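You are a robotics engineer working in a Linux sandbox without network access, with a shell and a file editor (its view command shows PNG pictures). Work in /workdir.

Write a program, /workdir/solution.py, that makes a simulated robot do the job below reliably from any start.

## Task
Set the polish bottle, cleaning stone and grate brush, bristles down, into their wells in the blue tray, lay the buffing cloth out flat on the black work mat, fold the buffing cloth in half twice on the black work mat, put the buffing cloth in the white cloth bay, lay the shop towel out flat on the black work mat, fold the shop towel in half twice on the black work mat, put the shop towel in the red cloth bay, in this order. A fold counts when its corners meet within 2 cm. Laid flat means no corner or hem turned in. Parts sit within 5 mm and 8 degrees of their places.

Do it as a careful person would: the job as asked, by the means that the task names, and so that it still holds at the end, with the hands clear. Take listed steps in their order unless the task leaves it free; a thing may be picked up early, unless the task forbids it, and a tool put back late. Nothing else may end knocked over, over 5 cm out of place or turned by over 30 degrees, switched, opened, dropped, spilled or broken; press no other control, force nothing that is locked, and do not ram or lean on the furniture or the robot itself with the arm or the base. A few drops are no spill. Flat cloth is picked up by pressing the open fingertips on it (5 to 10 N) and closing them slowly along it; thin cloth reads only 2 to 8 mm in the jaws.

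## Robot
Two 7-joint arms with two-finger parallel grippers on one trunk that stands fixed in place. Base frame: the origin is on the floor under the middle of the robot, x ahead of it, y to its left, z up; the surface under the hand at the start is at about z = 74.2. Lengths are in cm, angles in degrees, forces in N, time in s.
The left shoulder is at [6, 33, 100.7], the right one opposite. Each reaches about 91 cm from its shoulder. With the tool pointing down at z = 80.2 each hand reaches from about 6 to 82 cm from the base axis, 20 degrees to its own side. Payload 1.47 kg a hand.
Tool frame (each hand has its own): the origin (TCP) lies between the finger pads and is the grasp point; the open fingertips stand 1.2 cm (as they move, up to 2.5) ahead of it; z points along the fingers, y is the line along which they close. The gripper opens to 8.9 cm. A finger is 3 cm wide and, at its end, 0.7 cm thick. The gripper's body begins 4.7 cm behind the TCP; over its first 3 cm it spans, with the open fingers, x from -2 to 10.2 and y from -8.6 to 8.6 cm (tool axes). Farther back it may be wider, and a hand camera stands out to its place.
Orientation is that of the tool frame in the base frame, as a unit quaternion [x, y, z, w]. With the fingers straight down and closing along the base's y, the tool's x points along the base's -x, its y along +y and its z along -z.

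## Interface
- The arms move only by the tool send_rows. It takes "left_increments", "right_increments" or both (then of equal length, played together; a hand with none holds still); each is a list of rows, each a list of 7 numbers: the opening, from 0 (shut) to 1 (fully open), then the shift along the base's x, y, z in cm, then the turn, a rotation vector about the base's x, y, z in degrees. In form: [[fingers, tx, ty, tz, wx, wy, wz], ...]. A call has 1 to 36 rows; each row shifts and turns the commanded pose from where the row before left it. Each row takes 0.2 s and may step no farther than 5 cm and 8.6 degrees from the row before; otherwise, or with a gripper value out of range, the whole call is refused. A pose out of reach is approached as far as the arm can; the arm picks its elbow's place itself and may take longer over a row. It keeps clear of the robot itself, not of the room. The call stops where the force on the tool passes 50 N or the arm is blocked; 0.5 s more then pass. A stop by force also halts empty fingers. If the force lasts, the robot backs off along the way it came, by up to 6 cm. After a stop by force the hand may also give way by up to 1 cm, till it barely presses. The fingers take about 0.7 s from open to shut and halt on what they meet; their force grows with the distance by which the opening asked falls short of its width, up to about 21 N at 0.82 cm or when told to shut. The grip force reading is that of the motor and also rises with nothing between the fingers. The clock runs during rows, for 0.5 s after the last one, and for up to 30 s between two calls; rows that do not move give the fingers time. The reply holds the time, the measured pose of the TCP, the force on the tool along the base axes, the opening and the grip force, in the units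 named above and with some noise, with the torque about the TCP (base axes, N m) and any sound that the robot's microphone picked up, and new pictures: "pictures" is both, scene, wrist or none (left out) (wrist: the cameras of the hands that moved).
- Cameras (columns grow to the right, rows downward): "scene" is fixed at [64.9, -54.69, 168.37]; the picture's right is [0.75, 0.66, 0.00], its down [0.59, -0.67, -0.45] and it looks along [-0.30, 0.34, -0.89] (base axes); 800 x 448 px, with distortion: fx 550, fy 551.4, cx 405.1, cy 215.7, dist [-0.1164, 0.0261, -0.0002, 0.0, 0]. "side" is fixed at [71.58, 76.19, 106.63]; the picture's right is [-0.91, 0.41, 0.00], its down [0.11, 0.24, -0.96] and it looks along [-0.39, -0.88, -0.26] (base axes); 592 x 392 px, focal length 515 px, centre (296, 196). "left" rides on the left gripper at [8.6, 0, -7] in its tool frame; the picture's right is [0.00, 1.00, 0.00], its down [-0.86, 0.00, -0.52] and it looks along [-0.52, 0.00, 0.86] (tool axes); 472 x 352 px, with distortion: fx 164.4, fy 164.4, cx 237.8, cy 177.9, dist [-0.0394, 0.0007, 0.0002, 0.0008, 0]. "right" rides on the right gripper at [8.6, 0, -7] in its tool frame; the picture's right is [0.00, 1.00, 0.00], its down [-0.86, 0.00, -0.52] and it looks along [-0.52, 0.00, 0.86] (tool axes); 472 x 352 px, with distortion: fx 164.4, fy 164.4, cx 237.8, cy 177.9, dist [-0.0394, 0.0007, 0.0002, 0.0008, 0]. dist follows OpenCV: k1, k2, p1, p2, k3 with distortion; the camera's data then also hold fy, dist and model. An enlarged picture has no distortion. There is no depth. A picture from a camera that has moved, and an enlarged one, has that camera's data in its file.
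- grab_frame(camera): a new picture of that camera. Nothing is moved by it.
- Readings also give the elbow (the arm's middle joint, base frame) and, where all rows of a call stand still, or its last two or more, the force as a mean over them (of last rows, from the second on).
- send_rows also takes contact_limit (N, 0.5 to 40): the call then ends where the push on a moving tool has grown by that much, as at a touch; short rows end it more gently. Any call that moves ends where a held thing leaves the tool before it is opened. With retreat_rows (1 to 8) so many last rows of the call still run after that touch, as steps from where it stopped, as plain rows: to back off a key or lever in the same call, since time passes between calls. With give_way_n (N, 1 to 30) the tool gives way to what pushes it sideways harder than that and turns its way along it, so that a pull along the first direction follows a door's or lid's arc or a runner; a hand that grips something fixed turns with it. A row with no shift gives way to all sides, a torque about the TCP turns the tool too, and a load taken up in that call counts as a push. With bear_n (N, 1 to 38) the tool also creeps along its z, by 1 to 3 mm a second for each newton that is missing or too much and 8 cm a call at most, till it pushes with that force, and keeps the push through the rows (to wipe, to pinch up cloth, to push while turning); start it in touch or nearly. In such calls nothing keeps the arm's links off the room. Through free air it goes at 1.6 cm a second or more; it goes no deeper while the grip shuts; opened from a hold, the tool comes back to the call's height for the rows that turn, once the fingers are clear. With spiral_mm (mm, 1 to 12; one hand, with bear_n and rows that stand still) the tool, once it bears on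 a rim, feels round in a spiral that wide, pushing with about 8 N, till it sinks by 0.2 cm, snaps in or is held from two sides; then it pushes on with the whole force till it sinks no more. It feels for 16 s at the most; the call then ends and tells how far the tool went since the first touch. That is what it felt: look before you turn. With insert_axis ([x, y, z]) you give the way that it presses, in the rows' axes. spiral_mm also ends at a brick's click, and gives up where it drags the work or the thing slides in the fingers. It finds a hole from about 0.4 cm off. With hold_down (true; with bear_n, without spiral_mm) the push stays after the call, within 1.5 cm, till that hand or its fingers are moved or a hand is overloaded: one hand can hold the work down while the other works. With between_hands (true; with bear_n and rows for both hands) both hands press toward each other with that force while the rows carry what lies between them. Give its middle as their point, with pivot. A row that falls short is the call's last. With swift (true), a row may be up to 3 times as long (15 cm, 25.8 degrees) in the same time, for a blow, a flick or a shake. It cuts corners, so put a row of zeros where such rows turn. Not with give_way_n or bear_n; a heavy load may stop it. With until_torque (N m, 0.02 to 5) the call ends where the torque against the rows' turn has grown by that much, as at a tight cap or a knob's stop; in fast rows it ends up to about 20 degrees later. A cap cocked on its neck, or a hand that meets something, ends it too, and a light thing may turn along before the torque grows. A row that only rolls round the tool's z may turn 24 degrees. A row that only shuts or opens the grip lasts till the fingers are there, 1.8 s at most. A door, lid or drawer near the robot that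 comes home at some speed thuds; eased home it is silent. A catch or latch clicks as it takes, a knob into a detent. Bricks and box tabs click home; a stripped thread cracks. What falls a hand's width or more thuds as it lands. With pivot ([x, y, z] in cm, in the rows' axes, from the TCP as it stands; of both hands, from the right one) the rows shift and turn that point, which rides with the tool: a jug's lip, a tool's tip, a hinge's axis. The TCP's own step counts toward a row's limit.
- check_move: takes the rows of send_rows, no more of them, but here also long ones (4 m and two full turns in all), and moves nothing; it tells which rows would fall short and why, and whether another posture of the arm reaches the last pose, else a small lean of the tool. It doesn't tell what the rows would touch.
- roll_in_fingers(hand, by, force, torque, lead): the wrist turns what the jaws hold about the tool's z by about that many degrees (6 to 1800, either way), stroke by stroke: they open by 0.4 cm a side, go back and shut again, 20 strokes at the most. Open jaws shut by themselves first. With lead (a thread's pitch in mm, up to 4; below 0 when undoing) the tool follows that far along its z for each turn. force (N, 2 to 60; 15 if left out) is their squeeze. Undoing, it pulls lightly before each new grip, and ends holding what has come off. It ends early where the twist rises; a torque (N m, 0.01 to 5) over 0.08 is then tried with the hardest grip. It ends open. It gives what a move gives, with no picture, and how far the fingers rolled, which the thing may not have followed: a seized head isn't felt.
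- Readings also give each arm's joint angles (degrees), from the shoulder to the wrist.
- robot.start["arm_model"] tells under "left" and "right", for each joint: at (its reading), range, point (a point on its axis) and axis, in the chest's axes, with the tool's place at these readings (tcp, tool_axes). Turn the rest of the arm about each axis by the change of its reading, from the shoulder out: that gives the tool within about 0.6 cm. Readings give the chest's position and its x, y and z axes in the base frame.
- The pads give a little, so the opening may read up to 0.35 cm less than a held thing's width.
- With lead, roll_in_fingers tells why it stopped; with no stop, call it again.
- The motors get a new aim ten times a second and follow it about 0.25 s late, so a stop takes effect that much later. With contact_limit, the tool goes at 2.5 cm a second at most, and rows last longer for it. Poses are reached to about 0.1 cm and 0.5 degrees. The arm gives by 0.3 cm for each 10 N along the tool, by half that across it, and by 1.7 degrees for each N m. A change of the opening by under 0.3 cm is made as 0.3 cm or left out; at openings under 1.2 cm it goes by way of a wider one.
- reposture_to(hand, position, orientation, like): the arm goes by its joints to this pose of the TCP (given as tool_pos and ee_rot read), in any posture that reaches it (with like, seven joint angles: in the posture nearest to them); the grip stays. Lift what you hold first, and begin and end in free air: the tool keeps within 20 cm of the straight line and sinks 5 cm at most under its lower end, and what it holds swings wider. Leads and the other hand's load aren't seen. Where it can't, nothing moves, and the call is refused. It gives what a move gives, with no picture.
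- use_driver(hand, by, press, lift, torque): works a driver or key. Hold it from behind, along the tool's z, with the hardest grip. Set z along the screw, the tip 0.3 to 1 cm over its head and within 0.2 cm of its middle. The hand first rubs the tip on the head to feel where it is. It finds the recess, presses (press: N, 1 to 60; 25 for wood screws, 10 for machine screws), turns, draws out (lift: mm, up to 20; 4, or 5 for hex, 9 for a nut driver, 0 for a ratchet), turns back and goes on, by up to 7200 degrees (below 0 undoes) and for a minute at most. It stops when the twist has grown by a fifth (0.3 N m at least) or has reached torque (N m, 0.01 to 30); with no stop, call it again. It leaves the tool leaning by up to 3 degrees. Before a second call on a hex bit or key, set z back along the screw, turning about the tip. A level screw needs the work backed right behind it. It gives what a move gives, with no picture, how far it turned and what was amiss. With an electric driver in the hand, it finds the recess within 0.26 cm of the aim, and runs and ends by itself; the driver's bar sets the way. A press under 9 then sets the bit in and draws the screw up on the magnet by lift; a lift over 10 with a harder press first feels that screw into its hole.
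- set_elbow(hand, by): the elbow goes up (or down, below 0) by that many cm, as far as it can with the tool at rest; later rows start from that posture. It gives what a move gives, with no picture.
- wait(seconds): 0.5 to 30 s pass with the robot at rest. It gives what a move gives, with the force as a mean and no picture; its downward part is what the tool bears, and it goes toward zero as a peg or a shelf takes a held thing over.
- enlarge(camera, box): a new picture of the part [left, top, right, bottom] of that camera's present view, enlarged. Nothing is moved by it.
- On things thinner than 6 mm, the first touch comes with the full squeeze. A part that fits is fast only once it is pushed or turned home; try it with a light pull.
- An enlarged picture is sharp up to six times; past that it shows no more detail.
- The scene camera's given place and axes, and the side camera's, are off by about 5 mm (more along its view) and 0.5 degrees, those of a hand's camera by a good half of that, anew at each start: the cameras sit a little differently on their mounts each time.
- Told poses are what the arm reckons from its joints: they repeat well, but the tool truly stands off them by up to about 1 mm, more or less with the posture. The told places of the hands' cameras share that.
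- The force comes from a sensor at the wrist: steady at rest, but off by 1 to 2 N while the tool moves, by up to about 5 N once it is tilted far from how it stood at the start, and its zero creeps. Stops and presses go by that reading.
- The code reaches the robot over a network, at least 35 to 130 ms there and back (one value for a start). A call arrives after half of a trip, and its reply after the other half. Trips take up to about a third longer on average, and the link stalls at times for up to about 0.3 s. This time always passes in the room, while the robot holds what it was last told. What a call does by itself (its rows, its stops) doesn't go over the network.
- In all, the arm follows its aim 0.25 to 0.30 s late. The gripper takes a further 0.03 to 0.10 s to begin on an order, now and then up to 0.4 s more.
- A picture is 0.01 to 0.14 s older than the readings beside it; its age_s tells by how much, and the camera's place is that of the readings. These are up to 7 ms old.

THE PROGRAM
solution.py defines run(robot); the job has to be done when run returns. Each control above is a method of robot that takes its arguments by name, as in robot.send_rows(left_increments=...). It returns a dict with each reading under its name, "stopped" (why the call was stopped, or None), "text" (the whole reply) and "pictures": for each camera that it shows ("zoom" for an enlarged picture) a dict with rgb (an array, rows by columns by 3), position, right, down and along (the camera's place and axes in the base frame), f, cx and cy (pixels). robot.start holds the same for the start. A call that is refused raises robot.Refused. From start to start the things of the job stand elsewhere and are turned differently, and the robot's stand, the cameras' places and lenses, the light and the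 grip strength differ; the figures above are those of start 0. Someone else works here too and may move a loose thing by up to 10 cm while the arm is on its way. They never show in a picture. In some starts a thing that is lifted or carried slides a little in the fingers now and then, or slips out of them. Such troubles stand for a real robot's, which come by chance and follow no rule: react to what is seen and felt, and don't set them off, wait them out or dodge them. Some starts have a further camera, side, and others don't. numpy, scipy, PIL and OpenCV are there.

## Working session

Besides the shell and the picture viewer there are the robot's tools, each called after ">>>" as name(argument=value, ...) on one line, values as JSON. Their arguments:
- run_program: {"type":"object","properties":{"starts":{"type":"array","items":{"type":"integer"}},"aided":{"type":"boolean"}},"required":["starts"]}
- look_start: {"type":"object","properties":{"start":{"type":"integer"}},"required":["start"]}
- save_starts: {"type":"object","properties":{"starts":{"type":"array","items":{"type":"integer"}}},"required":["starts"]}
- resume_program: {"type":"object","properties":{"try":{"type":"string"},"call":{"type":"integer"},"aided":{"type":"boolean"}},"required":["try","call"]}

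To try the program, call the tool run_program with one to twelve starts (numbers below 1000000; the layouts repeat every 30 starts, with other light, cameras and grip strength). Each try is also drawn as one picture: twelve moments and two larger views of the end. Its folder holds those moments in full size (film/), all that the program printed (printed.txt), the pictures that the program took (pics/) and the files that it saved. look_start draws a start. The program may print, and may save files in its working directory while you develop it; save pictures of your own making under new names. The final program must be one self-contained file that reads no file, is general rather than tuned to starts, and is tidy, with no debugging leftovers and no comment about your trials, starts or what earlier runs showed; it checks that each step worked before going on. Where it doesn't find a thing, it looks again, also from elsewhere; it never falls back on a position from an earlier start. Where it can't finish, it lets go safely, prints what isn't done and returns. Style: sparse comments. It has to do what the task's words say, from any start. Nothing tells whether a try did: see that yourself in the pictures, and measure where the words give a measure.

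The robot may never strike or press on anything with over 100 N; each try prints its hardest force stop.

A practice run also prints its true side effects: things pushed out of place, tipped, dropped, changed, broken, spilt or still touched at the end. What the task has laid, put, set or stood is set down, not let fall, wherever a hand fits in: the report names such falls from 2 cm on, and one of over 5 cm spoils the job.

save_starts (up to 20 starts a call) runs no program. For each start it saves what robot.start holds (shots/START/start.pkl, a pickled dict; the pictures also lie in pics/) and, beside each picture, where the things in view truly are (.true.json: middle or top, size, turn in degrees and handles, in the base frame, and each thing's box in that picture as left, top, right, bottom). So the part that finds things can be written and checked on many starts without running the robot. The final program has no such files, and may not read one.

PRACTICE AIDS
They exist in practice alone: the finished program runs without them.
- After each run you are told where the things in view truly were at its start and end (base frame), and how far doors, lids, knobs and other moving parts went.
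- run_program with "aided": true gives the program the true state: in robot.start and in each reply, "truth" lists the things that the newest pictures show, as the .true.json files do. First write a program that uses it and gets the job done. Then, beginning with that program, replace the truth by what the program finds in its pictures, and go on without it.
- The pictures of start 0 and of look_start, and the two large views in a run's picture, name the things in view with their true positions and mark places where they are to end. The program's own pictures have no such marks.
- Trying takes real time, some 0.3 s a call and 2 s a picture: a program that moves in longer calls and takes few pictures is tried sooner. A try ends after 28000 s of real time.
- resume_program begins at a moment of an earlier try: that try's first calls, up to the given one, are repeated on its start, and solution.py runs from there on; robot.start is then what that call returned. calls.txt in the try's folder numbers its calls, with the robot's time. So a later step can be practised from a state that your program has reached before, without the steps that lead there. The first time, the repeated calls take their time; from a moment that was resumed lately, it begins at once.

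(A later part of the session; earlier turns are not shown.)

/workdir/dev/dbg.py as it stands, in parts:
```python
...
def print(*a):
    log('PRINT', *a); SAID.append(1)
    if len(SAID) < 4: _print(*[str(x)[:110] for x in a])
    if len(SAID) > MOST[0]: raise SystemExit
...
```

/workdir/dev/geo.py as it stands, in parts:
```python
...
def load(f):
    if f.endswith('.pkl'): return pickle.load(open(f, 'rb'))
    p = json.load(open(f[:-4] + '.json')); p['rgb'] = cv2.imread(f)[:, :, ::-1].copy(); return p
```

```bash
cd /workdir; awk '/no clear way/{print NR}' runs/099_start17/log.txt; grep -n -B14 -A16 "no clear way" runs/099_start17/log.txt | sed -E "s/ +/ /g" | cut -c1-260; grep "^ -> inspect\|^iron\|^spread\|^fetch" runs/099_start17/log.txt | sed -E "s/ +/ /g" | cut -c1-200 | tail -42 | grep -v "^iron\|^spread" 
```

```text
409
395- #173 t323.5 send r [39.18 -6.57 77. ] F[0.6, 1.2, 2.9] op 0.32 gf 22.1 ey -45 j7 -148 J[133, -40, -116, 152, -21] 
396-RESULT hook closed op 0.32 0.0 gf 22.1
397- #174 t326.6 send l [39.85 16.81 92.64] F[0.3, -0.1, 0.4] op 0.0 gf 22.5 ey 29 j7 104 J[-9, -18, 33, 140, 12] 
398-TAG 
399- #175 look right
400- true [[35.3,5.7,74.3],[35.5,4.9,75.8],[34.8,5.9,74.9],[35.9,6.0,74.6]] d [1.7 1.5 1.1 0.7 0.8 1.7] open 0.25 top 76.7
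401-RESULT yellow scooped #175 c0 [35.3,5.7,74.3] rel [[0.2,-0.8,1.5],[-0.5,0.2,0.6],[0.6,0.3,0.3]] max 1.7 xy 1.2
402- #176 t329.7 send l [42.08 38.07 98.01] F[0.2, -0.4, 0.5] op 0.0 gf 22.4 ey 33 j7 -8 J[-6, -21, -2, 135, -1] 
403- #177 t334.1 send r [ 39.38 3.37 103.88] F[-0.4, 0.2, 0.0] op 0.29 gf 20.6 ey -32 j7 -121 J[155, -13, -100, 101, -13] 
404- #178 t338.0 send r [ 39.38 3.39 103.84] F[0.1, 0.2, -0.2] op 0.29 gf 20.8 ey -31 j7 5 J[159, -10, -106, 101, -10] 
405- #180 t339.2 send r [ 36.64 0.39 103.79] F[-0.3, 0.5, -0.4] op 0.29 gf 21.2 ey -26 j7 -14 J[151, 15, -111, 110, 14] 
406- #182 t340.8 send r [ 34.04 -2.59 103.87] F[0.1, 0.3, -0.2] op 0.29 gf 20.3 ey -24 j7 -23 J[156, 28, -122, 117, 24] 
407- #184 t342.0 send r [ 31.36 -5.53 103.81] F[0.1, -0.1, -0.1] op 0.29 gf 20.0 ey -23 j7 -31 J[157, 40, -127, 123, 31] 
408- #186 t343.2 send r [ 28.57 -8.41 103.87] F[0.0, 0.4, 0.1] op 0.29 gf 20.7 ey -22 j7 -38 J[157, 50, -132, 129, 34] 
409:PRINT buffing cloth: the right arm has no clear way to the bay
410-withdraw ()
411- #187 t345.1 send r [ 43.06 -9.25 104.08] F[-0.2, 0.7, -0.3] op 0.29 gf 20.5 ey -22 j7 -38 J[132, 26, -113, 112, 24] 
412- #188 t348.6 send r [52.65 -9.37 78.42] F[-0.3, 0.2, 1.4] op 0.29 gf 20.6 ey -13 j7 -52 J[76, 40, -54, 113, 44] 
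413- #189 t350.4 send l [42.13 38.06 98.03] F[0.3, 0.0, 0.3] op 1.8 gf 0.1 ey 33 j7 -7 J[-6, -21, -2, 135, -1] 
414- #190 t351.3 send l [41.95 38.01 98. ] F[0.4, -0.2, 0.2] op 1.8 gf 0.0 ey 33 j7 -7 J[-6, -21, -2, 136, -1] 
415- #191 t353.5 send r [52.63 -9.39 83.95] F[-0.2, -0.3, -0.1] op 1.76 gf 0.0 ey -15 j7 -49 J[81, 35, -61, 112, 38] 
416-inspect ()
417- #192 t356.9 send l [48.99 2.66 94. ] F[0.3, -0.1, -0.1] op 1.8 gf 0.0 ey 29 j7 131 J[8, 14, 29, 106, -8] r [ 49.05 -21.23 94.02] F[0.1, 0.1, 0.3] op 1.76 gf 0.1 ey -27 j7 -84 J[118, 11, -106, 124, 13] 
418- #193 t360.0 repo {'hand': 'right', 'position': [49.05, -21.23, 94.02], 'orientation': [0.709, 0.706, 0.002, 0.001], 'like': [15.291149530844024, np.float64(-3.049538766854431), 0, 124.5, 0, 59.0, -84.3]} r [ 49.06 -21.19 94.09] F[0.2, 0.2, -0.1] op 1.76 g
419- #194 look left
420- true [[51.5,-5.4,76.4],[54.9,-9.5,74.2],[52.8,-6.3,74.2],[51.1,-5.4,74.8]] d [5.8 3.8 2. 1.6 2.7 5.6] open 0.16 top 79.8
421- #195 look right
422- -> inspect [area 110 corners [[44.9, -20.0], [58.2, -10.2], [56.3, -3.6], [41.7, -8.7]] sides [16.5 6.84 15.49 11.75] gaps [2.97 0.7 1.81 1.83]]
423-RESULT yellow fold2 #195 c0 [51.5,-5.4,76.4] rel [[3.4,-4.1,-2.2],[1.3,-0.9,-2.2],[-0.4,0.0,-1.6]] max 5.8 xy 5.6
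424-RESULT seen area 110 sides [16.5 6.8 15.5 11.7] gaps [3. 0.7 1.8 1.8] corners [[44.9,-20.0],[58.2,-10.2],[56.3,-3.6],[41.7,-8.7]]
425-STATE 195 {'tray': ([50.58907989684074, -42.016547112746956, 76.34999669767188], -0.025456073399745677), 'mat': ([50.56214376929766, -11.115554385678324, 74.20001189771537], 0.030937567737340004), 'mounts': {'left': ([-0.1826424258777918, 0.167970280342334
 -> inspect [area 773 corners [[33.1, -22.5], [61.9, -23.3], [62.4, 4.4], [34.0, 5.6]] sides [28.83 27.7 28.41 28.12] gaps [0.15 0.22 0.35 0.21]]
 -> inspect [area 773 corners [[32.5, -22.5], [61.3, -23.5], [61.9, 4.2], [33.4, 5.6]] sides [28.8 27.72 28.52 28.15] gaps [0.22 0.33 0.36 0.17]]
 -> inspect [area 756 corners [[35.4, -23.0], [64.0, -22.8], [62.1, 4.9], [35.0, 5.2]] sides [28.6 27.76 27.03 28.23] gaps [0.22 0.42 0.33 0.23]]
 -> inspect [area 775 corners [[34.8, -23.1], [63.6, -22.8], [62.8, 4.8], [34.4, 5.1]] sides [28.8 27.65 28.33 28.24] gaps [0.15 0.36 0.39 0.16]]
 -> inspect [area 778 corners [[34.0, -23.2], [62.8, -22.9], [62.0, 4.9], [33.7, 5.2]] sides [28.8 27.83 28.34 28.37] gaps [0.22 0.37 0.32 0.34]]
 -> inspect [area 760 corners [[35.4, -23.0], [64.2, -23.3], [62.4, 4.4], [35.4, 5.2]] sides [28.83 27.8 27.05 28.23] gaps [0.21 0.45 0.24 0.23]]
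 -> inspect [area 778 corners [[34.6, -23.0], [63.5, -23.1], [62.8, 4.7], [34.5, 5.2]] sides [28.86 27.85 28.39 28.24] gaps [0.15 0.35 0.32 0.24]]
 -> inspect [area 776 corners [[34.3, -23.0], [63.0, -23.2], [62.6, 4.6], [34.2, 5.2]] sides [28.69 27.77 28.43 28.23] gaps [0.15 0.37 0.4 0.23]]
 -> inspect [area 759 corners [[33.7, -21.5], [62.3, -23.3], [62.2, 4.6], [35.2, 6.6]] sides [28.72 27.86 27.08 28.13] gaps [0.22 0.52 0.32 0.13]]
 -> inspect [area 760 corners [[33.8, -21.3], [62.4, -23.1], [62.2, 4.7], [35.3, 6.7]] sides [28.62 27.81 27. 28.11] gaps [0.23 0.28 0.33 0.22]]
 -> inspect [area 760 corners [[34.0, -21.8], [62.8, -23.2], [62.2, 4.5], [35.1, 6.3]] sides [28.88 27.75 27.16 28.12] gaps [0.14 0.28 0.37 0.24]]
 -> inspect [area 757 corners [[34.0, -21.6], [62.8, -23.0], [62.1, 4.6], [35.3, 6.5]] sides [28.87 27.59 26.95 28.13] gaps [0.22 0.35 0.25 0.13]]
 -> inspect [area 757 corners [[33.8, -21.6], [62.4, -23.1], [62.1, 4.5], [35.2, 6.5]] sides [28.59 27.59 26.94 28.14] gaps [0.13 0.5 0.18 0.16]]
 -> inspect [area 759 corners [[34.0, -21.6], [62.6, -23.1], [62.2, 4.7], [35.3, 6.5]] sides [28.64 27.79 27.01 28.1 ] gaps [0.3 0.46 0.27 0.14]]
 -> inspect [area 761 corners [[33.9, -21.5], [62.6, -23.0], [62.2, 4.8], [35.2, 6.6]] sides [28.66 27.79 26.99 28.12] gaps [0.25 0.46 0.43 0.14]]
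 -> inspect [area 760 corners [[34.0, -21.3], [62.5, -23.2], [62.5, 4.6], [35.6, 6.9]] sides [28.58 27.79 27.02 28.25] gaps [0.31 0.44 0.34 0.22]]
 -> inspect [area 755 corners [[34.0, -21.6], [62.4, -23.1], [62.1, 4.4], [35.2, 6.5]] sides [28.45 27.53 26.92 28.15] gaps [0.24 0.39 0.2 0.17]]
 -> inspect [area 756 corners [[33.9, -21.3], [62.4, -23.0], [62.2, 4.7], [35.3, 6.7]] sides [28.49 27.74 27.01 28.1 ] gaps [0.27 0.43 0.41 0.21]]
 -> inspect [area 759 corners [[33.8, -21.4], [62.4, -23.2], [62.2, 4.6], [35.3, 6.6]] sides [28.64 27.84 27. 28.09] gaps [0.3 0.37 0.3 0.25]]
 -> inspect [area 756 corners [[33.9, -21.3], [62.4, -23.1], [62.2, 4.8], [35.7, 6.7]] sides [28.53 27.83 26.61 28.13] gaps [0.29 0.35 0.36 0.15]]
 -> inspect [area 756 corners [[34.0, -21.5], [62.4, -23.0], [62.0, 4.8], [35.2, 6.6]] sides [28.5 27.81 26.88 28.09] gaps [0.32 0.38 0.29 0.15]]
```

```bash
cd /workdir; cat > dev/thing.py <<'E'
import sys, glob, pickle
last = None
for f in sorted(glob.glob(f'/workdir/runs/{sys.argv[1]}/v*.pkl')):
    p = pickle.load(open(f, 'rb'))
    for t in p.get('truth') or []:
        if sys.argv[2] in t['name']:
            s = (t['centre'], t.get('yaw'), t.get('tilt'))
            if s != last: print(f[-7:-4], s, p['pose']['right_tool_pos'])
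            last = s
E
python3 dev/thing.py 099_start3 bottle; grep -n "met something" -B8 runs/099_start3/log.txt | sed -E "s/ +/ /g; s/ ey .*J\[[^]]*\]//" | cut -c1-200 | head -50; tail -12 runs/099_start3/log.txt | cut -c1-200; grep "flat" runs/099_*/log.txt | cut -c10-150
```

```text
003 ([64.3, -3.0, 80.1], 178.0, 0) [45.99, -17.02, 101.92]
029 ([42.7, -22.5, 80.3], 178.0, 0) [59.66, -26.0, 95.85]
439 ([42.4, -23.7, 80.6], 180.0, 14) [44.08, -13.04, 76.9]
263- -> is_seated False
264-rearrange (right grate brush <[ 65.08 -22.36 76.41] 0> upright)
265-shift (right grate brush <[ 65.08 -22.36 76.41] 0> upright 0)
266-free_spot (grate brush)
267- -> free_spot [48. -1.08]
268- #78 t141.4 send r [ 65.08 -22.35 87.99] F[0.0, 0.1, -0.3] op 4.12 gf 0.0 
269- #79 t142.5 send r [ 65.1 -22.35 83.91] F[-0.1, 0.2, 0.1] op 5.12 gf 0.1 
270- #80 t145.8 send {'contact_limit': 6} r [ 65.09 -22.29 78.49] F[0.0, 0.1, 0.7] op 5.12 gf 0.0 2 (right hand): the force on the tool changed by as much as 
271:PRINT grate brush: the fingers met something on the way down
--
328- -> is_seated False
329-rearrange (right grate brush <[ 65.14 -22.36 76.47] 0> upright)
330-shift (right grate brush <[ 65.14 -22.36 76.47] 0> upright 0)
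331-free_spot (grate brush)
332- -> free_spot [48. -1.08]
333- #95 t167.5 send r [ 65.21 -22.36 87.99] F[0.3, 0.0, 0.3] op 8.88 gf 0.1 
334- #96 t168.6 send r [ 65.08 -22.29 83.89] F[0.1, -0.1, 0.5] op 5.2 gf 0.1 
335- #97 t171.8 send {'contact_limit': 6} r [ 65.15 -22.36 78.49] F[-0.1, -0.2, 0.7] op 5.2 gf 0.1 2 (right hand): the force on the tool changed by as much as 
336:PRINT grate brush: the fingers met something on the way down
--
393- -> is_seated False
394-rearrange (right grate brush <[ 65.08 -22.35 76.48] 0> upright)
395-shift (right grate brush <[ 65.08 -22.35 76.48] 0> upright 0)
396-free_spot (grate brush)
397- -> free_spot [48. -1.08]
398- #112 t193.2 send r [ 65.09 -22.37 87.96] F[0.1, 0.1, -0.3] op 8.88 gf 0.0 
399- #113 t194.3 send r [ 65.13 -22.38 84.08] F[0.3, 0.2, 0.4] op 5.2 gf 0.1 
400- #114 t197.6 send {'contact_limit': 6} r [ 65.11 -22.32 78.47] F[-0.4, 0.0, 1.2] op 5.2 gf 0.7 2 (right hand): the force on the tool changed by as much as 
401:PRINT grate brush: the fingers met something on the way down
--
458- -> is_seated False
459-rearrange (right grate brush <[ 65.04 -22.33 76.42] 0> upright)
460-shift (right grate brush <[ 65.04 -22.33 76.42] 0> upright 0)
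461-free_spot (grate brush)
462- -> free_spot [48. -1.08]
463- #129 t219.5 send r [ 65. -22.33 88.01] F[-0.2, 0.0, 0.0] op 8.88 gf 0.1 
464- #130 t220.6 send r [ 65.02 -22.29 83.9 ] F[-0.2, 0.4, -0.1] op 5.12 gf 0.1 
465- #131 t223.8 send {'contact_limit': 6} r [ 65.05 -22.29 78.49] F[-0.6, 0.0, 0.9] op 5.12 gf 0.0 2 (right hand): the force on the tool changed by as much as 
466:PRINT grate brush: the fingers met something on the way down
--
523- -> is_seated False
524-rearrange (right grate brush <[ 65.11 -22.32 76.49] 0> upright)
525-shift (right grate brush <[ 65.11 -22.32 76.49] 0> upright 0)
526-free_spot (grate brush)
527- -> free_spot [48. -1.08]
528- #146 t245.3 send r [ 65.11 -22.29 88.13] F[0.4, 0.0, 0.4] op 8.88 gf 0.1 
529- #147 t246.3 send r [ 65.09 -22.27 83.79] F[-0.3, -0.2, -0.1] op 5.12 gf 0.1 
530- #148 t249.6 send {'contact_limit': 6} r [ 65.13 -22.33 78.49] F[0.0, -0.3, 0.4] op 5.12 gf 0.3 2 (right hand): the force on the tool changed by as much as 
531:PRINT grate brush: the fingers met something on the way down
   #485 look right
 -> aim {right:[[ 44.   -13.94] yaw -4]}
pinch ({right:[[ 44.   -13.94] yaw -4]})
   #486 t811.6 send  r [ 44.12 -13.35  77.44] F[-0.3, 0.0, 0.0] op 3.96 gf 0.1 ey -28 j7 -152 J[26, 12, 1, 139, 4] 
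   #487 t813.6 send  r [ 43.97 -13.41  76.89] F[-0.1, 0.2, 0.3] op 3.96 gf 0.1 ey -28 j7 -152 J[26, 13, 1, 139, 4] 
   #488 t816.6 send {'bear_n': 6} r [ 44.24 -12.1   76.87] F[-1.2, -5.1, 7.9] op 0.56 gf 4.4 ey -28 j7 -156 J[24, 14, 4, 139, 9] 
   #489 t817.6 send  r [ 44.16 -11.96  76.9 ] F[0.9, -1.7, 2.4] op 0.44 gf 1.4 ey -28 j7 -156 J[24, 14, 4, 139, 9] 
   #490 t818.6 send  r [ 44.11 -11.96  76.89] F[0.8, -1.5, 2.5] op 0.24 gf 27.2 ey -28 j7 -156 J[24, 14, 4, 139, 9] 
   #491 zoom right
      true [[40.6,12.4,74.3],[42.5,-11.8,75.6],[42.1,-11.9,77.0],[40.9,12.2,75.3]] d [24.3  1.5 24.2  1.1 24.5 24.1] open 0.48 top 77.0
RESULT   hook right op 0.24 1.8 gf 27.2
PRINT shop towel: the two layers are not both in the fingers
start0/log.txt:RESULT yellow flat #101 open 1.0 top 74.7 [[28.3,4.7,74.4],[27.7,-23.1,74.3],[55.8,-24.1,74.3],[56.2,3.5,74.3]]
start0/log.txt:RESULT green flat #281 open 0.98 top 76.5 [[27.3,4.1,74.3],[29.3,-23.7,74.5],[55.8,-23.3,74.3],[55.4,4.5,74.3]]
start10/log.txt:RESULT yellow flat #104 open 1.0 top 74.7 [[35.3,14.7,74.3],[35.3,-13.0,74.3],[63.2,-13.9,74.3],[63.2,13.6,74.3]]
start10/log.txt:RESULT green flat #282 open 1.0 top 75.1 [[34.8,13.4,74.3],[35.1,-14.5,74.6],[63.1,-13.8,74.3],[62.8,13.2,74.3]]
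start12/log.txt:RESULT yellow flat #100 open 1.0 top 74.7 [[35.8,15.0,74.4],[35.2,-12.7,74.3],[63.2,-13.9,74.3],[63.7,13.6,74.3]]
start12/log.txt:RESULT green flat #290 open 0.99 top 75.6 [[36.1,14.6,74.3],[36.0,-13.5,74.6],[63.2,-13.9,74.4],[63.2,14.0,74.3]]
start16/log.txt:RESULT yellow flat #99 open 1.0 top 74.8 [[28.0,15.1,74.3],[27.6,-13.0,74.3],[55.7,-13.8,74.3],[55.7,13.6,74.3]]
start16/log.txt:RESULT green flat #257 open 1.0 top 74.8 [[27.9,14.1,74.3],[27.7,-14.0,74.6],[55.8,-14.2,74.3],[55.9,13.6,74.3]]
start17/log.txt:RESULT yellow flat #101 open 1.0 top 74.7 [[35.1,5.6,74.3],[34.6,-22.0,74.3],[62.6,-23.0,74.3],[62.6,4.4,74.3]]
start18/log.txt:RESULT yellow flat #121 open 0.99 top 74.8 [[35.5,15.1,74.3],[35.1,-12.7,74.3],[63.1,-13.9,74.3],[63.4,13.7,74.3]]
start18/log.txt:RESULT green flat #296 open 0.99 top 75.5 [[35.2,12.5,74.3],[37.6,-15.3,74.7],[64.9,-12.9,74.3],[63.3,14.0,74.3]]
start19/log.txt:RESULT yellow flat #103 open 1.0 top 74.8 [[27.7,10.1,74.5],[27.5,-17.9,74.3],[55.5,-18.6,74.3],[55.4,8.8,74.3]]
start19/log.txt:RESULT green flat #298 open 1.0 top 74.8 [[27.1,8.9,74.3],[27.6,-19.0,74.6],[55.3,-18.5,74.3],[55.0,8.9,74.3]]
start25/log.txt:RESULT yellow flat #112 open 1.0 top 74.7 [[40.6,15.1,74.3],[40.1,-12.8,74.3],[68.1,-13.9,74.3],[68.3,13.9,74.3]]
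start25/log.txt:RESULT green flat #401 open 0.99 top 75.6 [[41.1,14.8,74.3],[40.9,-13.0,74.7],[67.6,-13.6,74.3],[68.1,14.1,74.4]]
start26/log.txt:RESULT yellow flat #102 open 0.99 top 74.8 [[27.9,15.1,74.3],[27.6,-12.9,74.3],[55.6,-13.7,74.3],[55.6,13.8,74.3]]
start26/log.txt:RESULT green flat #255 open 1.0 top 74.9 [[27.4,14.1,74.3],[28.1,-13.8,74.6],[55.6,-13.5,74.3],[55.2,13.9,74.3]]
start3/log.txt:RESULT yellow flat #211 open 1.0 top 74.8 [[40.5,15.0,74.5],[40.3,-13.0,74.3],[68.2,-13.9,74.3],[68.4,13.6,74.3]]
start3/log.txt:RESULT green flat #406 open 0.99 top 75.6 [[40.6,12.3,74.3],[42.4,-15.1,74.6],[69.5,-13.4,74.3],[68.5,14.0,74.3]]
start6/log.txt:RESULT yellow flat #122 open 1.0 top 74.7 [[28.2,5.1,74.3],[27.7,-22.9,74.3],[55.8,-23.8,74.3],[55.9,3.6,74.3]]
start6/log.txt:RESULT green flat #267 open 1.0 top 74.8 [[27.5,3.4,74.3],[27.5,-24.5,74.6],[55.5,-24.4,74.3],[55.4,3.3,74.3]]
start9/log.txt:RESULT yellow flat #117 open 0.99 top 74.8 [[33.2,20.0,74.3],[32.8,-7.8,74.3],[60.8,-8.9,74.3],[60.8,18.4,74.3]]
start9/log.txt:RESULT green flat #345 open 1.0 top 74.9 [[32.7,19.9,74.3],[32.5,-8.2,74.6],[60.5,-8.4,74.3],[60.6,19.0,74.3]]
```

```bash
cd /workdir; cat src/p4_parts.py
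```

```text
# ---------------------------------------------------------------- the tray and the parts

NUDGES = .15 * np.array([(0, 0), (1, 0), (-1, 0), (0, 1), (0, -1), (2, 0), (-2, 0), (1, 1), (-1, -1), (1, -1), (-1, 1), (0, 2), (0, -2)])


class Bench(Body):
    def __init__(self, robot):
        super().__init__(robot)
        self.tray = self.mat = None
        self.seated, self.loose = [], {}

    def in_tray(self, xy, z=STRIP):
        return vec(self.tray.apply(vec(xy, 0))[:2], z)

    def park(self, hand):
        place = vec(42, 38, 98) if hand == 'left' else vec(58, self.tray.place[1] + 3, 94)
        self.fly({hand: (place, SIDE[hand] * 180)})

    def survey(self):
        """Finds the tray and the mat, and from the tray's wells the true place of the right hand's camera."""
        here = self.place('right')
        self.move({'left': [dict(to=vec(42, 38, 100), width=FULL_WIDTH)],
                   'right': [dict(to=vec(max(here[0], 46), max(here[1], -20), 102), width=FULL_WIDTH)]})
        for hand in HANDS:
            self.raise_elbow(hand)
        for spot in (None, (48, -16), (56, -12), (44, -22)):
            views = self.overview(spot, (-90,), 102) if spot else [self.look('right')]
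            guesses = self.tray_guesses(views)
            if guesses and self.calibrate_right(guesses[0], views):
                break
        else:
            raise Trouble('the tray is not clearly seen')
        around = self.in_tray((0, 31))[:2]
        for yaw in (-90, -230, -150):
            views = self.overview(around, (yaw,))
            xy, angle, _ = search(views, Grid(around - 36, around + 36, .4), MAT, [MAT_RIM], [], np.arange(-9, 10, 3), 1)[0]
            self.mat, met = fit(views, WORK_MAT, Pose(vec(xy, MAT), turn(0, 0, angle)), reaches=(1.5, .7, .3))
            if met > .35:
                self.loose = {part: self.candidates(part, views)[0][1] for part in PARTS}
                return views
        raise Trouble('the mat is not clearly seen')

    def calibrate_right(self, guess, views):
        self.tray, mount, fits = guess, self.mounts['right'], []
        for yaw in sorted((-255, -180, -90), key=lambda a: abs(a - self.yaw('right'))):
            self.fly({'right': (self.in_tray((3, 9.5), 96) if yaw == -180 else self.in_tray((2, 11), 92), yaw)})
            views = views + [self.look('right')]
        for guess in self.tray_guesses(views):
            for shift in (0, 1.2, -1.2):
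                mount.offset = np.zeros(6)
                fits.append((*fit(views, WELLS, guess.moved(vec(shift, np.zeros(5))), reaches=(.9, .6, .4, .25, .15), mount=mount), mount.offset))
        self.tray, met, offset = max(fits, key=lambda f: f[1], default=(guess, 0, 0))
        mount.offset = offset if met > .65 else np.zeros(6)
        return met > .65

    def tray_guesses(self, views):
        """Likely poses of the tray, sought round its red bay."""
        grid = Grid((10, -75), (95, 10), .25)
        red = np.any([seen & (colour('red', rgb) > .5) for rgb, seen in (view.plan(grid, MAT) for view in views)], axis=0)
        count, _, stats, centres = cv2.connectedComponentsWithStats(np.uint8(red))
        if count < 2 or stats[1:, 4].max() * grid.cell ** 2 < 50:
            return []
        around = grid.low + centres[1 + stats[1:, 4].argmax()][::-1] * grid.cell - RED_BAY
        patches = [(rectangle(34, 5.5, (0, 9.6)), 'blue'), (rectangle(15, 15, RED_BAY), 'red')]
        found = search(views, Grid(around - 30, around + 30, .25), STRIP + .2, [TRAY_RIM], patches, np.arange(-21, 22, 3))
        return [Pose(vec(xy, STRIP), turn(0, 0, angle)) for xy, angle, _ in found]

    def overview(self, centre, yaws, height=103):
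        views = []
        for yaw in yaws:
            self.fly({'right': (vec(max(centre[0] + 4, 47), centre[1], height), yaw)})
            views.append(self.look('right'))
        return views

    def refit_tray(self, busy=None):
        """Follows the tray, which may have been shifted, by its outline and by the wells that are surely empty."""
        model = Model([TRAY_HULL], [ring for ring, part in zip(WELLS.rings, PARTS) if part not in self.seated + [busy]], spacing=.5)
        self.make_way('right')
        for rise in (0, 5):
            views = []
            for xy, z, yaw in (((4, 6), 96, -90), ((4, 11), 94, -180)):
                self.fly({'right': (self.in_tray(vec(xy) + rise, z + rise), yaw)})
                views.append(self.look('right'))
            fits = [fit(views, model, pose, reaches=(1, .6, .4, .25, .15)) for pose in [self.tray] + self.tray_guesses(views)]
            tray, met = max(fits, key=lambda f: f[1])
            if met > .5:
                self.tray = tray if np.abs(tray.apply(TRAY_HULL) - self.tray.apply(TRAY_HULL)).max() > .2 else self.tray
                return views
        raise Trouble('the tray is not clearly seen')

    def candidates(self, part, views):
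        """Ways the part may be lying, the likeliest first."""
        grid, found = Grid(self.mat.place[:2] - (26, 46), self.mat.place[:2] + (36, 34), .25), []
        for lie, (z, rings, patches, angles) in figures(part).items():
            for xy, angle, score in search(views, grid, MAT + z, rings, patches, angles):
                pose, met = fit(views, part.model, part.resting(xy, angle, lie))
                found.append((met * score * (1 if lie == 'upright' else .9), pose, lie))
        return sorted(found, key=lambda f: -f[0])

    def grip_yaw(self, hand, part, pose, lie):
        """The yaw for a grip across the part from above that best clears the bottle in its well."""
        if part is BOTTLE and lie == 'upright':
            return wrist_yaw(hand, pose.place, 180)
        length = max(pose.axes.T * part.size[:, None], key=lambda a: norm(a[:2]))
        options = {wrist_yaw(hand, pose.place, bearing(length) + a) for a in (0, 180)}

        def cost(yaw):
            x, y, _ = (self.in_tray(BOTTLE.well) - pose.place) @ tool_axes(yaw)
            gap = max(-x - 4, x - 11.5, abs(y) - 7.5) if BOTTLE in self.seated else 9
            return abs(yaw - SIDE[hand] * 180) + 200 * max(4 - gap, 0)
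        return min(options, key=cost)

    def hand_for(self, place):
        spare = {h: spare_reach(h, place) for h in HANDS}
        return 'left' if spare['right'] < min(.5, spare['left'] - 2) else 'right'

    def approach(self, part, pose, lie):
        """Hovers over the supposed part, at last closely, and returns the hand and the pose seen from there, or None."""
        hand = self.hand_for(pose.place)
        self.make_way(hand)
        top, views = 2 * pose.place[2] - MAT, []
        for height in (max(top + 6, 91), top + 5):
            self.fly({hand: (vec(pose.place[:2], height), self.grip_yaw(hand, part, pose, lie))}, min(height, 91))
            views.append(self.look(hand))
            if self.tray_gap(pose.place) < 1:
                pose, met = fit(views, part.model, pose, vec(3, 3, 2, 8, 8, 30), (1.2, .7, .4, .25, .15), floor=STRIP + .3)
            else:
                pose, met = fit(views[-1:], part.model, pose)
            if met < .55:
                return None
            if top + 5 > 90:
                break
        return hand, pose

    def make_way(self, hand):
        other = HANDS[hand == 'left']
        if SIDE[other] * (self.place(other)[1] - (34 if other == 'left' else self.tray.place[1] + 6)) < 0:
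            self.park(other)
        if hand == 'left':
            self.calibrate_left()

    def calibrate_left(self):
        mount, views = self.mounts['left'], []
        if mount.offset.any():
            return
        for yaw, z in ((180, 103), (270, 98)):
            self.fly({'left': (vec(self.mat.place[:2] + (0, 8), z), yaw)})
            views.append(self.look('left'))
        fit(views, WORK_MAT, self.mat, HELD_STILL, (1.2, .8, .5, .3), mount)

    def locate(self, part, views):
        """Finds the part, starting from these views, and ends with a hand hovering over it."""
        mat = self.mat.place[:2]
        spots = [(mat, (-90, -230)), (mat + (12, 0), (-180,)), (mat + (0, -22), (-180, -90), 96), (mat + (0, 14), (-90,))]
        for spot in [None] + spots:
            if spot:
                self.make_way('right')
                views = self.overview(*spot)
            for _ in range(3):
                found = self.candidates(part, views) if views else []
                if not found or found[0][0] < .15:
                    break
                seen = self.approach(part, *found[0][1:])
                if seen:
                    return seen + found[0][2:]
                hand = self.hand_for(found[0][1].place)
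                self.fly({hand: (vec(self.place(hand)[:2], 98), self.yaw(hand))})
                views = [self.look(hand)]
        raise Trouble(f'the {part.name} is not to be found')

    def take(self, hand, place, yaw, width, lean=(0, 0)):
        back = -tool_axes(yaw, lean)[:, 2]
        clear = np.clip(self.place(hand)[2] - place[2] - .5, 3, 7)
        over = dict(to=place + back * clear, yaw=yaw, lean=lean, width=min(width + 2.2, FULL_WIDTH), rows=2)
        self.go(hand, *([dict(over, z=self.place(hand)[2])] if norm(lean) > 3 else []), over)
        if self.go(hand, dict(to=place), contact_limit=6):
            raise Trouble('the fingers met something on the way down')
        self.go(hand, dict(width=0, rows=4), dict(rows=2))
        self.check_hold(hand, width)

    def check_hold(self, hand, width):
        if abs(self.opening(hand) - width + .05) > .4:
            raise Trouble('the part is not in the fingers')

    def set_down(self, hand, height):
        """Lowers what the hand holds till it rests, as it should at this height of the TCP, and lets go."""
        for limit in (3, 4, 6):
            self.go(hand, dict(z=height - 1.2), contact_limit=limit, may_empty=True)
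            if self.place(hand)[2] < height + 1 or self.opening(hand) < 1.5:
                break
        self.let_go(hand)

    def let_go(self, hand):
        self.go(hand, dict(width=min(self.opening(hand) + 1.2, FULL_WIDTH), rows=2), dict(rows=2), may_empty=True)
        self.go(hand, dict(by=-5 * self.axes(hand)[:, 2]))

    def clearance(self, part, start, end):
        """How far the way from start to end keeps from the other loose parts."""
        gaps = [99]
        for other, pose in self.loose.items():
            if other is not part and other not in self.seated:
                length = max(pose.axes.T * other.size[:, None], key=lambda a: norm(a[:2]))[:2]
                spine = pose.place[:2] + np.linspace(-.4, .4, 5)[:, None] * length
                gaps.append(np.linalg.norm(np.linspace(start[:2], end[:2], 30)[:, None] - spine, axis=-1).min() - 1.9)
        return min(gaps)

    def free_spot(self, part):
        spots = [vec(x, self.mat.place[1] + y) for x in np.arange(44, min(self.mat.place[0] + 13, 59), 2) for y in range(-6, 11, 2)]
        return max(spots, key=lambda s: min(self.clearance(part, s - (12, 4), s + (7, 2)), 9) - abs(s[0] - 49) / 4 - abs(s[1] + 2) / 8)

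    def insert(self, part, pose):
        hand, width = 'right', part.size[1]
        place = vec(pose.place[:2], pose.place[2] - part.size[2] / 2 + part.grip_height)
        self.take(hand, place, self.grip_yaw(hand, part, pose, 'upright'), width)
        upright = dict(yaw=bearing(self.tray.axes[:, 0]) - 180, lean=(0, 0))
        off_centre = (place - self.place(hand)) @ self.axes(hand)[:, 0]
        well = self.in_tray(part.well - (off_centre, 0), part.grip_height + STRIP + 2.6)
        beside = self.in_tray(part.well + (0, 7 + part.size[0] / 5), well[2])
        is_clear = self.clearance(part, place, beside) > part.size[0] / 2 + 1.5 and self.tray_gap(place) > part.size[0] / 2
        high = part.grip_height + MAT + 4.9
        self.go(hand, dict(z=high - 2.4 * is_clear), step=2)
        self.check_hold(hand, width)
        self.go(hand, dict(upright, to=beside, z=high - 2.4 * is_clear), dict(to=beside, rows=2), dict(to=well), dict(rows=2), step=2.2)
        self.check_hold(hand, width)
        if not self.sink(hand, well, upright, part.grip_height):
            self.go(hand, dict(z=high + 2), dict(to=beside, z=high + 2), dict(to=vec(self.free_spot(part), high)), step=2.2)
            self.set_down(hand, part.grip_height + MAT)
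            raise Trouble('the part did not sink into its well')
        self.let_go(hand)

    def sink(self, hand, well, upright, grip_height):
        """Lowers the held part into its well, trying a little to each side where it meets the rim."""
        rim, home = grip_height + STRIP, grip_height + WELL_FLOOR
        if self.go(hand, dict(upright, to=well, z=rim + .5, rows=5), contact_limit=3):
            return False
        for nudge in NUDGES:
            spot = well + self.tray.axes @ vec(nudge, 0)
            self.go(hand, dict(z=rim + .4), dict(upright, to=spot, z=rim + .4, rows=2))
            self.go(hand, dict(upright, to=spot, z=home - .8, rows=12), contact_limit=3)
            if self.place(hand)[2] < rim - .6:
                if self.place(hand)[2] > home + .25:
                    self.go(hand, dict(rows=5), bear_n=6)
                return True
        return False

    def tray_gap(self, place):
        return (np.abs((place - self.tray.place) @ self.tray.axes)[:2] - TRAY_RIM[0]).max()

    def is_seated(self, part):
        views = self.refit_tray(part)
        home = part.resting(self.in_tray(part.well)[:2], bearing(self.tray.axes[:, 0]), 'upright', WELL_FLOOR)
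        pose, met = fit(views, part.model, home, vec(1, 1, 1, 3, 3, 3), (.5, .3, .2, .15), floor=STRIP + .3)
        top = views[0].sample(views[0].project(pose.apply(layers((circle(.6), part.size[2] / 2))))[0][None])
        is_home = norm(pose.place - home.place) < (.95 if part is BOTTLE else .42) and pose.axes[2, 2] > .99
        return met > .6 and is_home and colour(part.tint, top).mean() > .5

    def shift(self, hand, part, pose, lie, spin):
        """Carries the part, as it lies, to a free spot and turns it there."""
        yaw = self.grip_yaw(hand, part, pose, lie)
        spot = self.free_spot(part)
        yaw = min((yaw, wrist_yaw(hand, pose.place, yaw + 180)), key=lambda a: abs(a + spin - wrist_yaw(hand, spot, 180)))
        tall = np.abs(pose.axes[2]) @ part.size
        grip = max(min(tall * .62, tall - 2), tall - 4, 2.8)
        place = vec(pose.place[:2], pose.place[2] - tall / 2 + grip)
        lean = reaching_lean(hand, place)
        width = np.abs(tool_axes(yaw)[:, 1] @ pose.axes) @ part.size if part is not BOTTLE else part.size[1]
        self.fly({hand: (vec(place[:2], max(place[2] + 7, 88)), yaw)}, 88)
        self.take(hand, place, yaw, width, lean)
        along = toward(yaw + spin) * (lean @ toward(yaw))
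        high = max(place[2] + 1, grip + MAT + 4.9)
        self.go(hand, dict(z=high, lean=reaching_lean(hand, vec(place[:2], high))), dict(to=vec(spot, high), yaw=wrist_yaw(hand, spot, yaw + spin), lean=along), step=2.2)
        self.check_hold(hand, width)
        self.set_down(hand, grip + MAT)

    def rearrange(self, hand, part, pose, lie):
        """One step toward having the part upright within the right hand's reach: a shift, or a quarter tumble."""
        if lie == 'upright':
            return self.shift(hand, part, pose, lie, 0)
        rising = 2 if abs(pose.axes[2, 2]) < .5 and (part is not BRUSH or lie == 'end') else 0
        tall, wide = np.abs(pose.axes[2]) @ part.size, part.size[rising]
        leans = vec(62, -28) if tall < wide else vec(-28, 62)
        out = unit(pose.place[:2] - SHOULDER['right'])
        up = pose.axes[:, rising]
        if (part is STONE or rising == 0) and up[:2] @ out * leans[0] > 0:
            up = -up
        spin = wrap(bearing(-out * leans[0]) - bearing(up))
        if abs(spin) > 25 or norm(self.free_spot(part) - pose.place[:2]) > 5 or pose.place[2] - tall / 2 > MAT + .5:
            return self.shift(hand, part, pose, lie, spin)
        out = -unit(up[:2]) * np.sign(leans[0])
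        first, last = max(tall / 2, 2.7), max(wide / 2, 2.7)
        place = pose.place + (first - tall / 2) * UP + (last - wide / 2) * up
        yaw = wrist_yaw('right', place, bearing(out) + 180)
        width = np.abs(np.cross(up, UP) @ pose.axes) @ part.size if part is not BOTTLE else part.size[1]
        self.take('right', place, yaw, width, out * leans[0])
        self.go('right', dict(z=MAT + np.hypot(first, last) + 1.2), dict(lean=out * leans[1]), step=2, spin=6)
        self.check_hold('right', width)
        self.set_down('right', last + MAT)

    def back_off(self):
        """Sets down whatever a hand still holds and lifts both hands clear."""
        for hand in HANDS * 2:
            try:
                if self.width[hand] < .1 and self.opening(hand) > 1.5:
                    self.set_down(hand, MAT + 3)
                here = vec(self.place(hand)[:2], max(self.place(hand)[2], 96))
                if self.width[hand] < FULL_WIDTH or self.place(hand)[2] < 95:
                    self.go(hand, dict(z=max(self.place(hand)[2], 86), width=max(self.width[hand], 3)),
                            dict(to=here, lean=reaching_lean(hand, here)), dict(width=FULL_WIDTH))
            except Trouble as trouble:
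                print(f'While backing off: {trouble}')

    def stow(self, part, views):
        for attempt in range(12):
            try:
                hand, pose, lie = self.locate(part, views)
                self.loose[part] = pose
                if lie == 'upright' and norm((pose.place - self.in_tray(part.well))[:2]) < 1 and self.is_seated(part):
                    break
                if lie != 'upright' or hand != 'right' or spare_reach(hand, pose.place) < .5 or self.tray_gap(pose.place) < 1:
                    self.rearrange(hand, part, pose, lie)
                    self.back_off()
                else:
                    self.insert(part, pose)
                    if self.is_seated(part):
                        break
            except Trouble as trouble:
                print(f'{part.name}: {trouble}')
                self.back_off()
                self.refit_tray(part)
            views = [self.look('right')]
        else:
            raise Trouble(f'the {part.name} is not in its well')
        self.seated.append(part)
```

```bash
cd /workdir; grep -n "is_seated" runs/099_start3/log.txt | head -30; sed -n '228,264p' runs/099_start3/log.txt | sed -E "s/ +/ /g; s/ ey .*J\[[^]]*\]//" | cut -c1-230; echo; for d in runs/09[6-9]_*; do grep -B2 -- "-> is_seated" $d/log.txt | grep -- "-> fit" | sed -E 's/.*> ([0-9.]+)\)/\1/' | tr '\n' ' '; echo -n "| "; done
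```

```text
102:is_seated (polish bottle)
116: -> is_seated True
153:is_seated (cleaning stone)
167: -> is_seated True
206:is_seated (grate brush)
220: -> is_seated False
249:is_seated (grate brush)
263: -> is_seated False
314:is_seated (grate brush)
328: -> is_seated False
379:is_seated (grate brush)
393: -> is_seated False
444:is_seated (grate brush)
458: -> is_seated False
509:is_seated (grate brush)
523: -> is_seated False
574:is_seated (grate brush)
588: -> is_seated True
 -> fit (<[ 64.84 -21.11 75.65] 0> 0.51)
 -> fit (<[ 64.85 -22.71 75.65] -180> 0.51)
 -> fit (<[ 67.29 -21.7 75.65] -5> 0.26)
 -> fit (<[ 64.54 -22.25 76.1 ] 1> 0.53)
 -> fit (<[ 67.16 -22.49 76.1 ] -0> 0.49)
 -> fit (<[ 62.32 -22.27 76.1 ] 1> 0.51)
 -> fit (<[ 69.5 -22.34 81.25] 84> 0.28)
 -> fit (<[61.05 -0.4 81.25] -175> 0.05)
 -> fit (<[ 64.22 -22.36 81.25] -45> 0.18)
 -> candidates ((0.68 <[ 65.32 -22.3 76.1 ] 0> upright) (0.23 <[ 67.24 -22.29 76.1 ] 0> upright) (0.20 <[ 63.2 -22.3 76.1] -0> upright) (0.19 <[ 64.54 -22.25 76.1 ] 1> back) (0.15 <[ 67.16 -22.49 76.1 ] -0> back))
approach (grate brush <[ 65.32 -22.3 76.1 ] 0> upright)
 #70 t132.1 send r [ 65.33 -22.33 90.94] F[0.0, -0.1, -0.3] op 4.12 gf 0.1 
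 #71 look right
 true [65.3, -22.4, 76.4] yaw 90.0 tilt 1
 -> fit (<[ 65.02 -22.3 76.31] 0> 0.93)
 #72 t133.4 send r [ 64.95 -22.28 83. ] F[0.1, 0.1, -0.2] op 4.12 gf 0.1 
 #73 look right
 true [65.3, -22.4, 76.4] yaw 90.0 tilt 1
 -> fit (<[ 65.08 -22.36 76.41] 0> 0.81)
 -> approach (right <[ 65.08 -22.36 76.41] 0>)
 -> locate (right <[ 65.08 -22.36 76.41] 0> upright)
is_seated (grate brush)
refit_tray (grate brush)
 #74 t136.7 send r [ 59.7 -26.01 95.99] F[0.2, -0.2, -0.1] op 4.12 gf 0.0 
 #75 look right
 true [65.3, -22.4, 76.4] yaw 90.0 tilt 1
 #76 t139.6 send r [ 59.76 -21.11 93.98] F[0.0, -0.1, 0.4] op 4.12 gf 0.1 
 #77 look right
 true [65.3, -22.4, 76.4] yaw 90.0 tilt 1
 -> fit (<[ 55.67 -32.1 76.35] 0> 0.67)
 -> fit (<[ 55.67 -32.1 76.35] 0> 0.67)
 -> fit (<[ 58.08 -32.09 76.35] 0> 0.37)
 -> fit (<[ 54.05 -32.11 76.35] 0> 0.45)
 -> refit_tray ( )
 -> fit (<[ 65.11 -22.36 77.04] 0> 0.71)
 -> is_seated False
rearrange (right grate brush <[ 65.08 -22.36 76.41] 0> upright)

0.74 0.87 0.89 | 0.73 0.85 0.71 | 0.70 0.91 0.80 | 0.67 0.92 0.95 | 0.66 0.83 0.74 | 0.78 0.87 0.82 | 0.77 0.90 0.89 | 0.71 0.87 0.93 | 0.65 0.85 0.90 | 0.83 0.91 0.91 | 0.83 0.90 0.88 | 0.74 0.92 0.88 | 0.71 0.89 0.87 | 0.74 0.88 0.91 | 0.73 0.86 0.88 | 0.75 0.86 0.90 | 0.68 0.88 0.91 | 0.80 0.93 0.90 | 0.73 0.89 0.82 0.68 0.86 | 0.76 0.80 0.90 | 0.68 0.69 0.86 0.85 | 0.77 0.88 0.90 | 0.71 0.89 0.90 | 0.75 0.87 0.82 | 0.68 0.87 0.87 | 0.80 0.84 0.90 | 0.79 0.88 0.90 | 0.80 0.86 0.88 | 0.69 0.81 0.82 | 0.78 0.84 0.88 | 0.73 0.83 0.67 0.90 | 0.68 0.85 0.89 | 0.80 0.90 0.90 | 0.84 0.91 0.83 | 0.82 0.89 0.90 | 0.75 0.88 0.83 | 0.72 0.87 0.82 | 0.75 0.90 0.89 | 0.77 0.89 0.88 | 0.74 0.87 0.90 | 0.69 0.86 0.92 | 0.77 0.90 0.92 | 0.80 0.94 0.94 | 0.74 0.90 0.69 0.71 0.72 0.77 0.68 0.87 0.91 | 0.78 0.90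 0.88 | 0.77 0.89 0.89 | 
```

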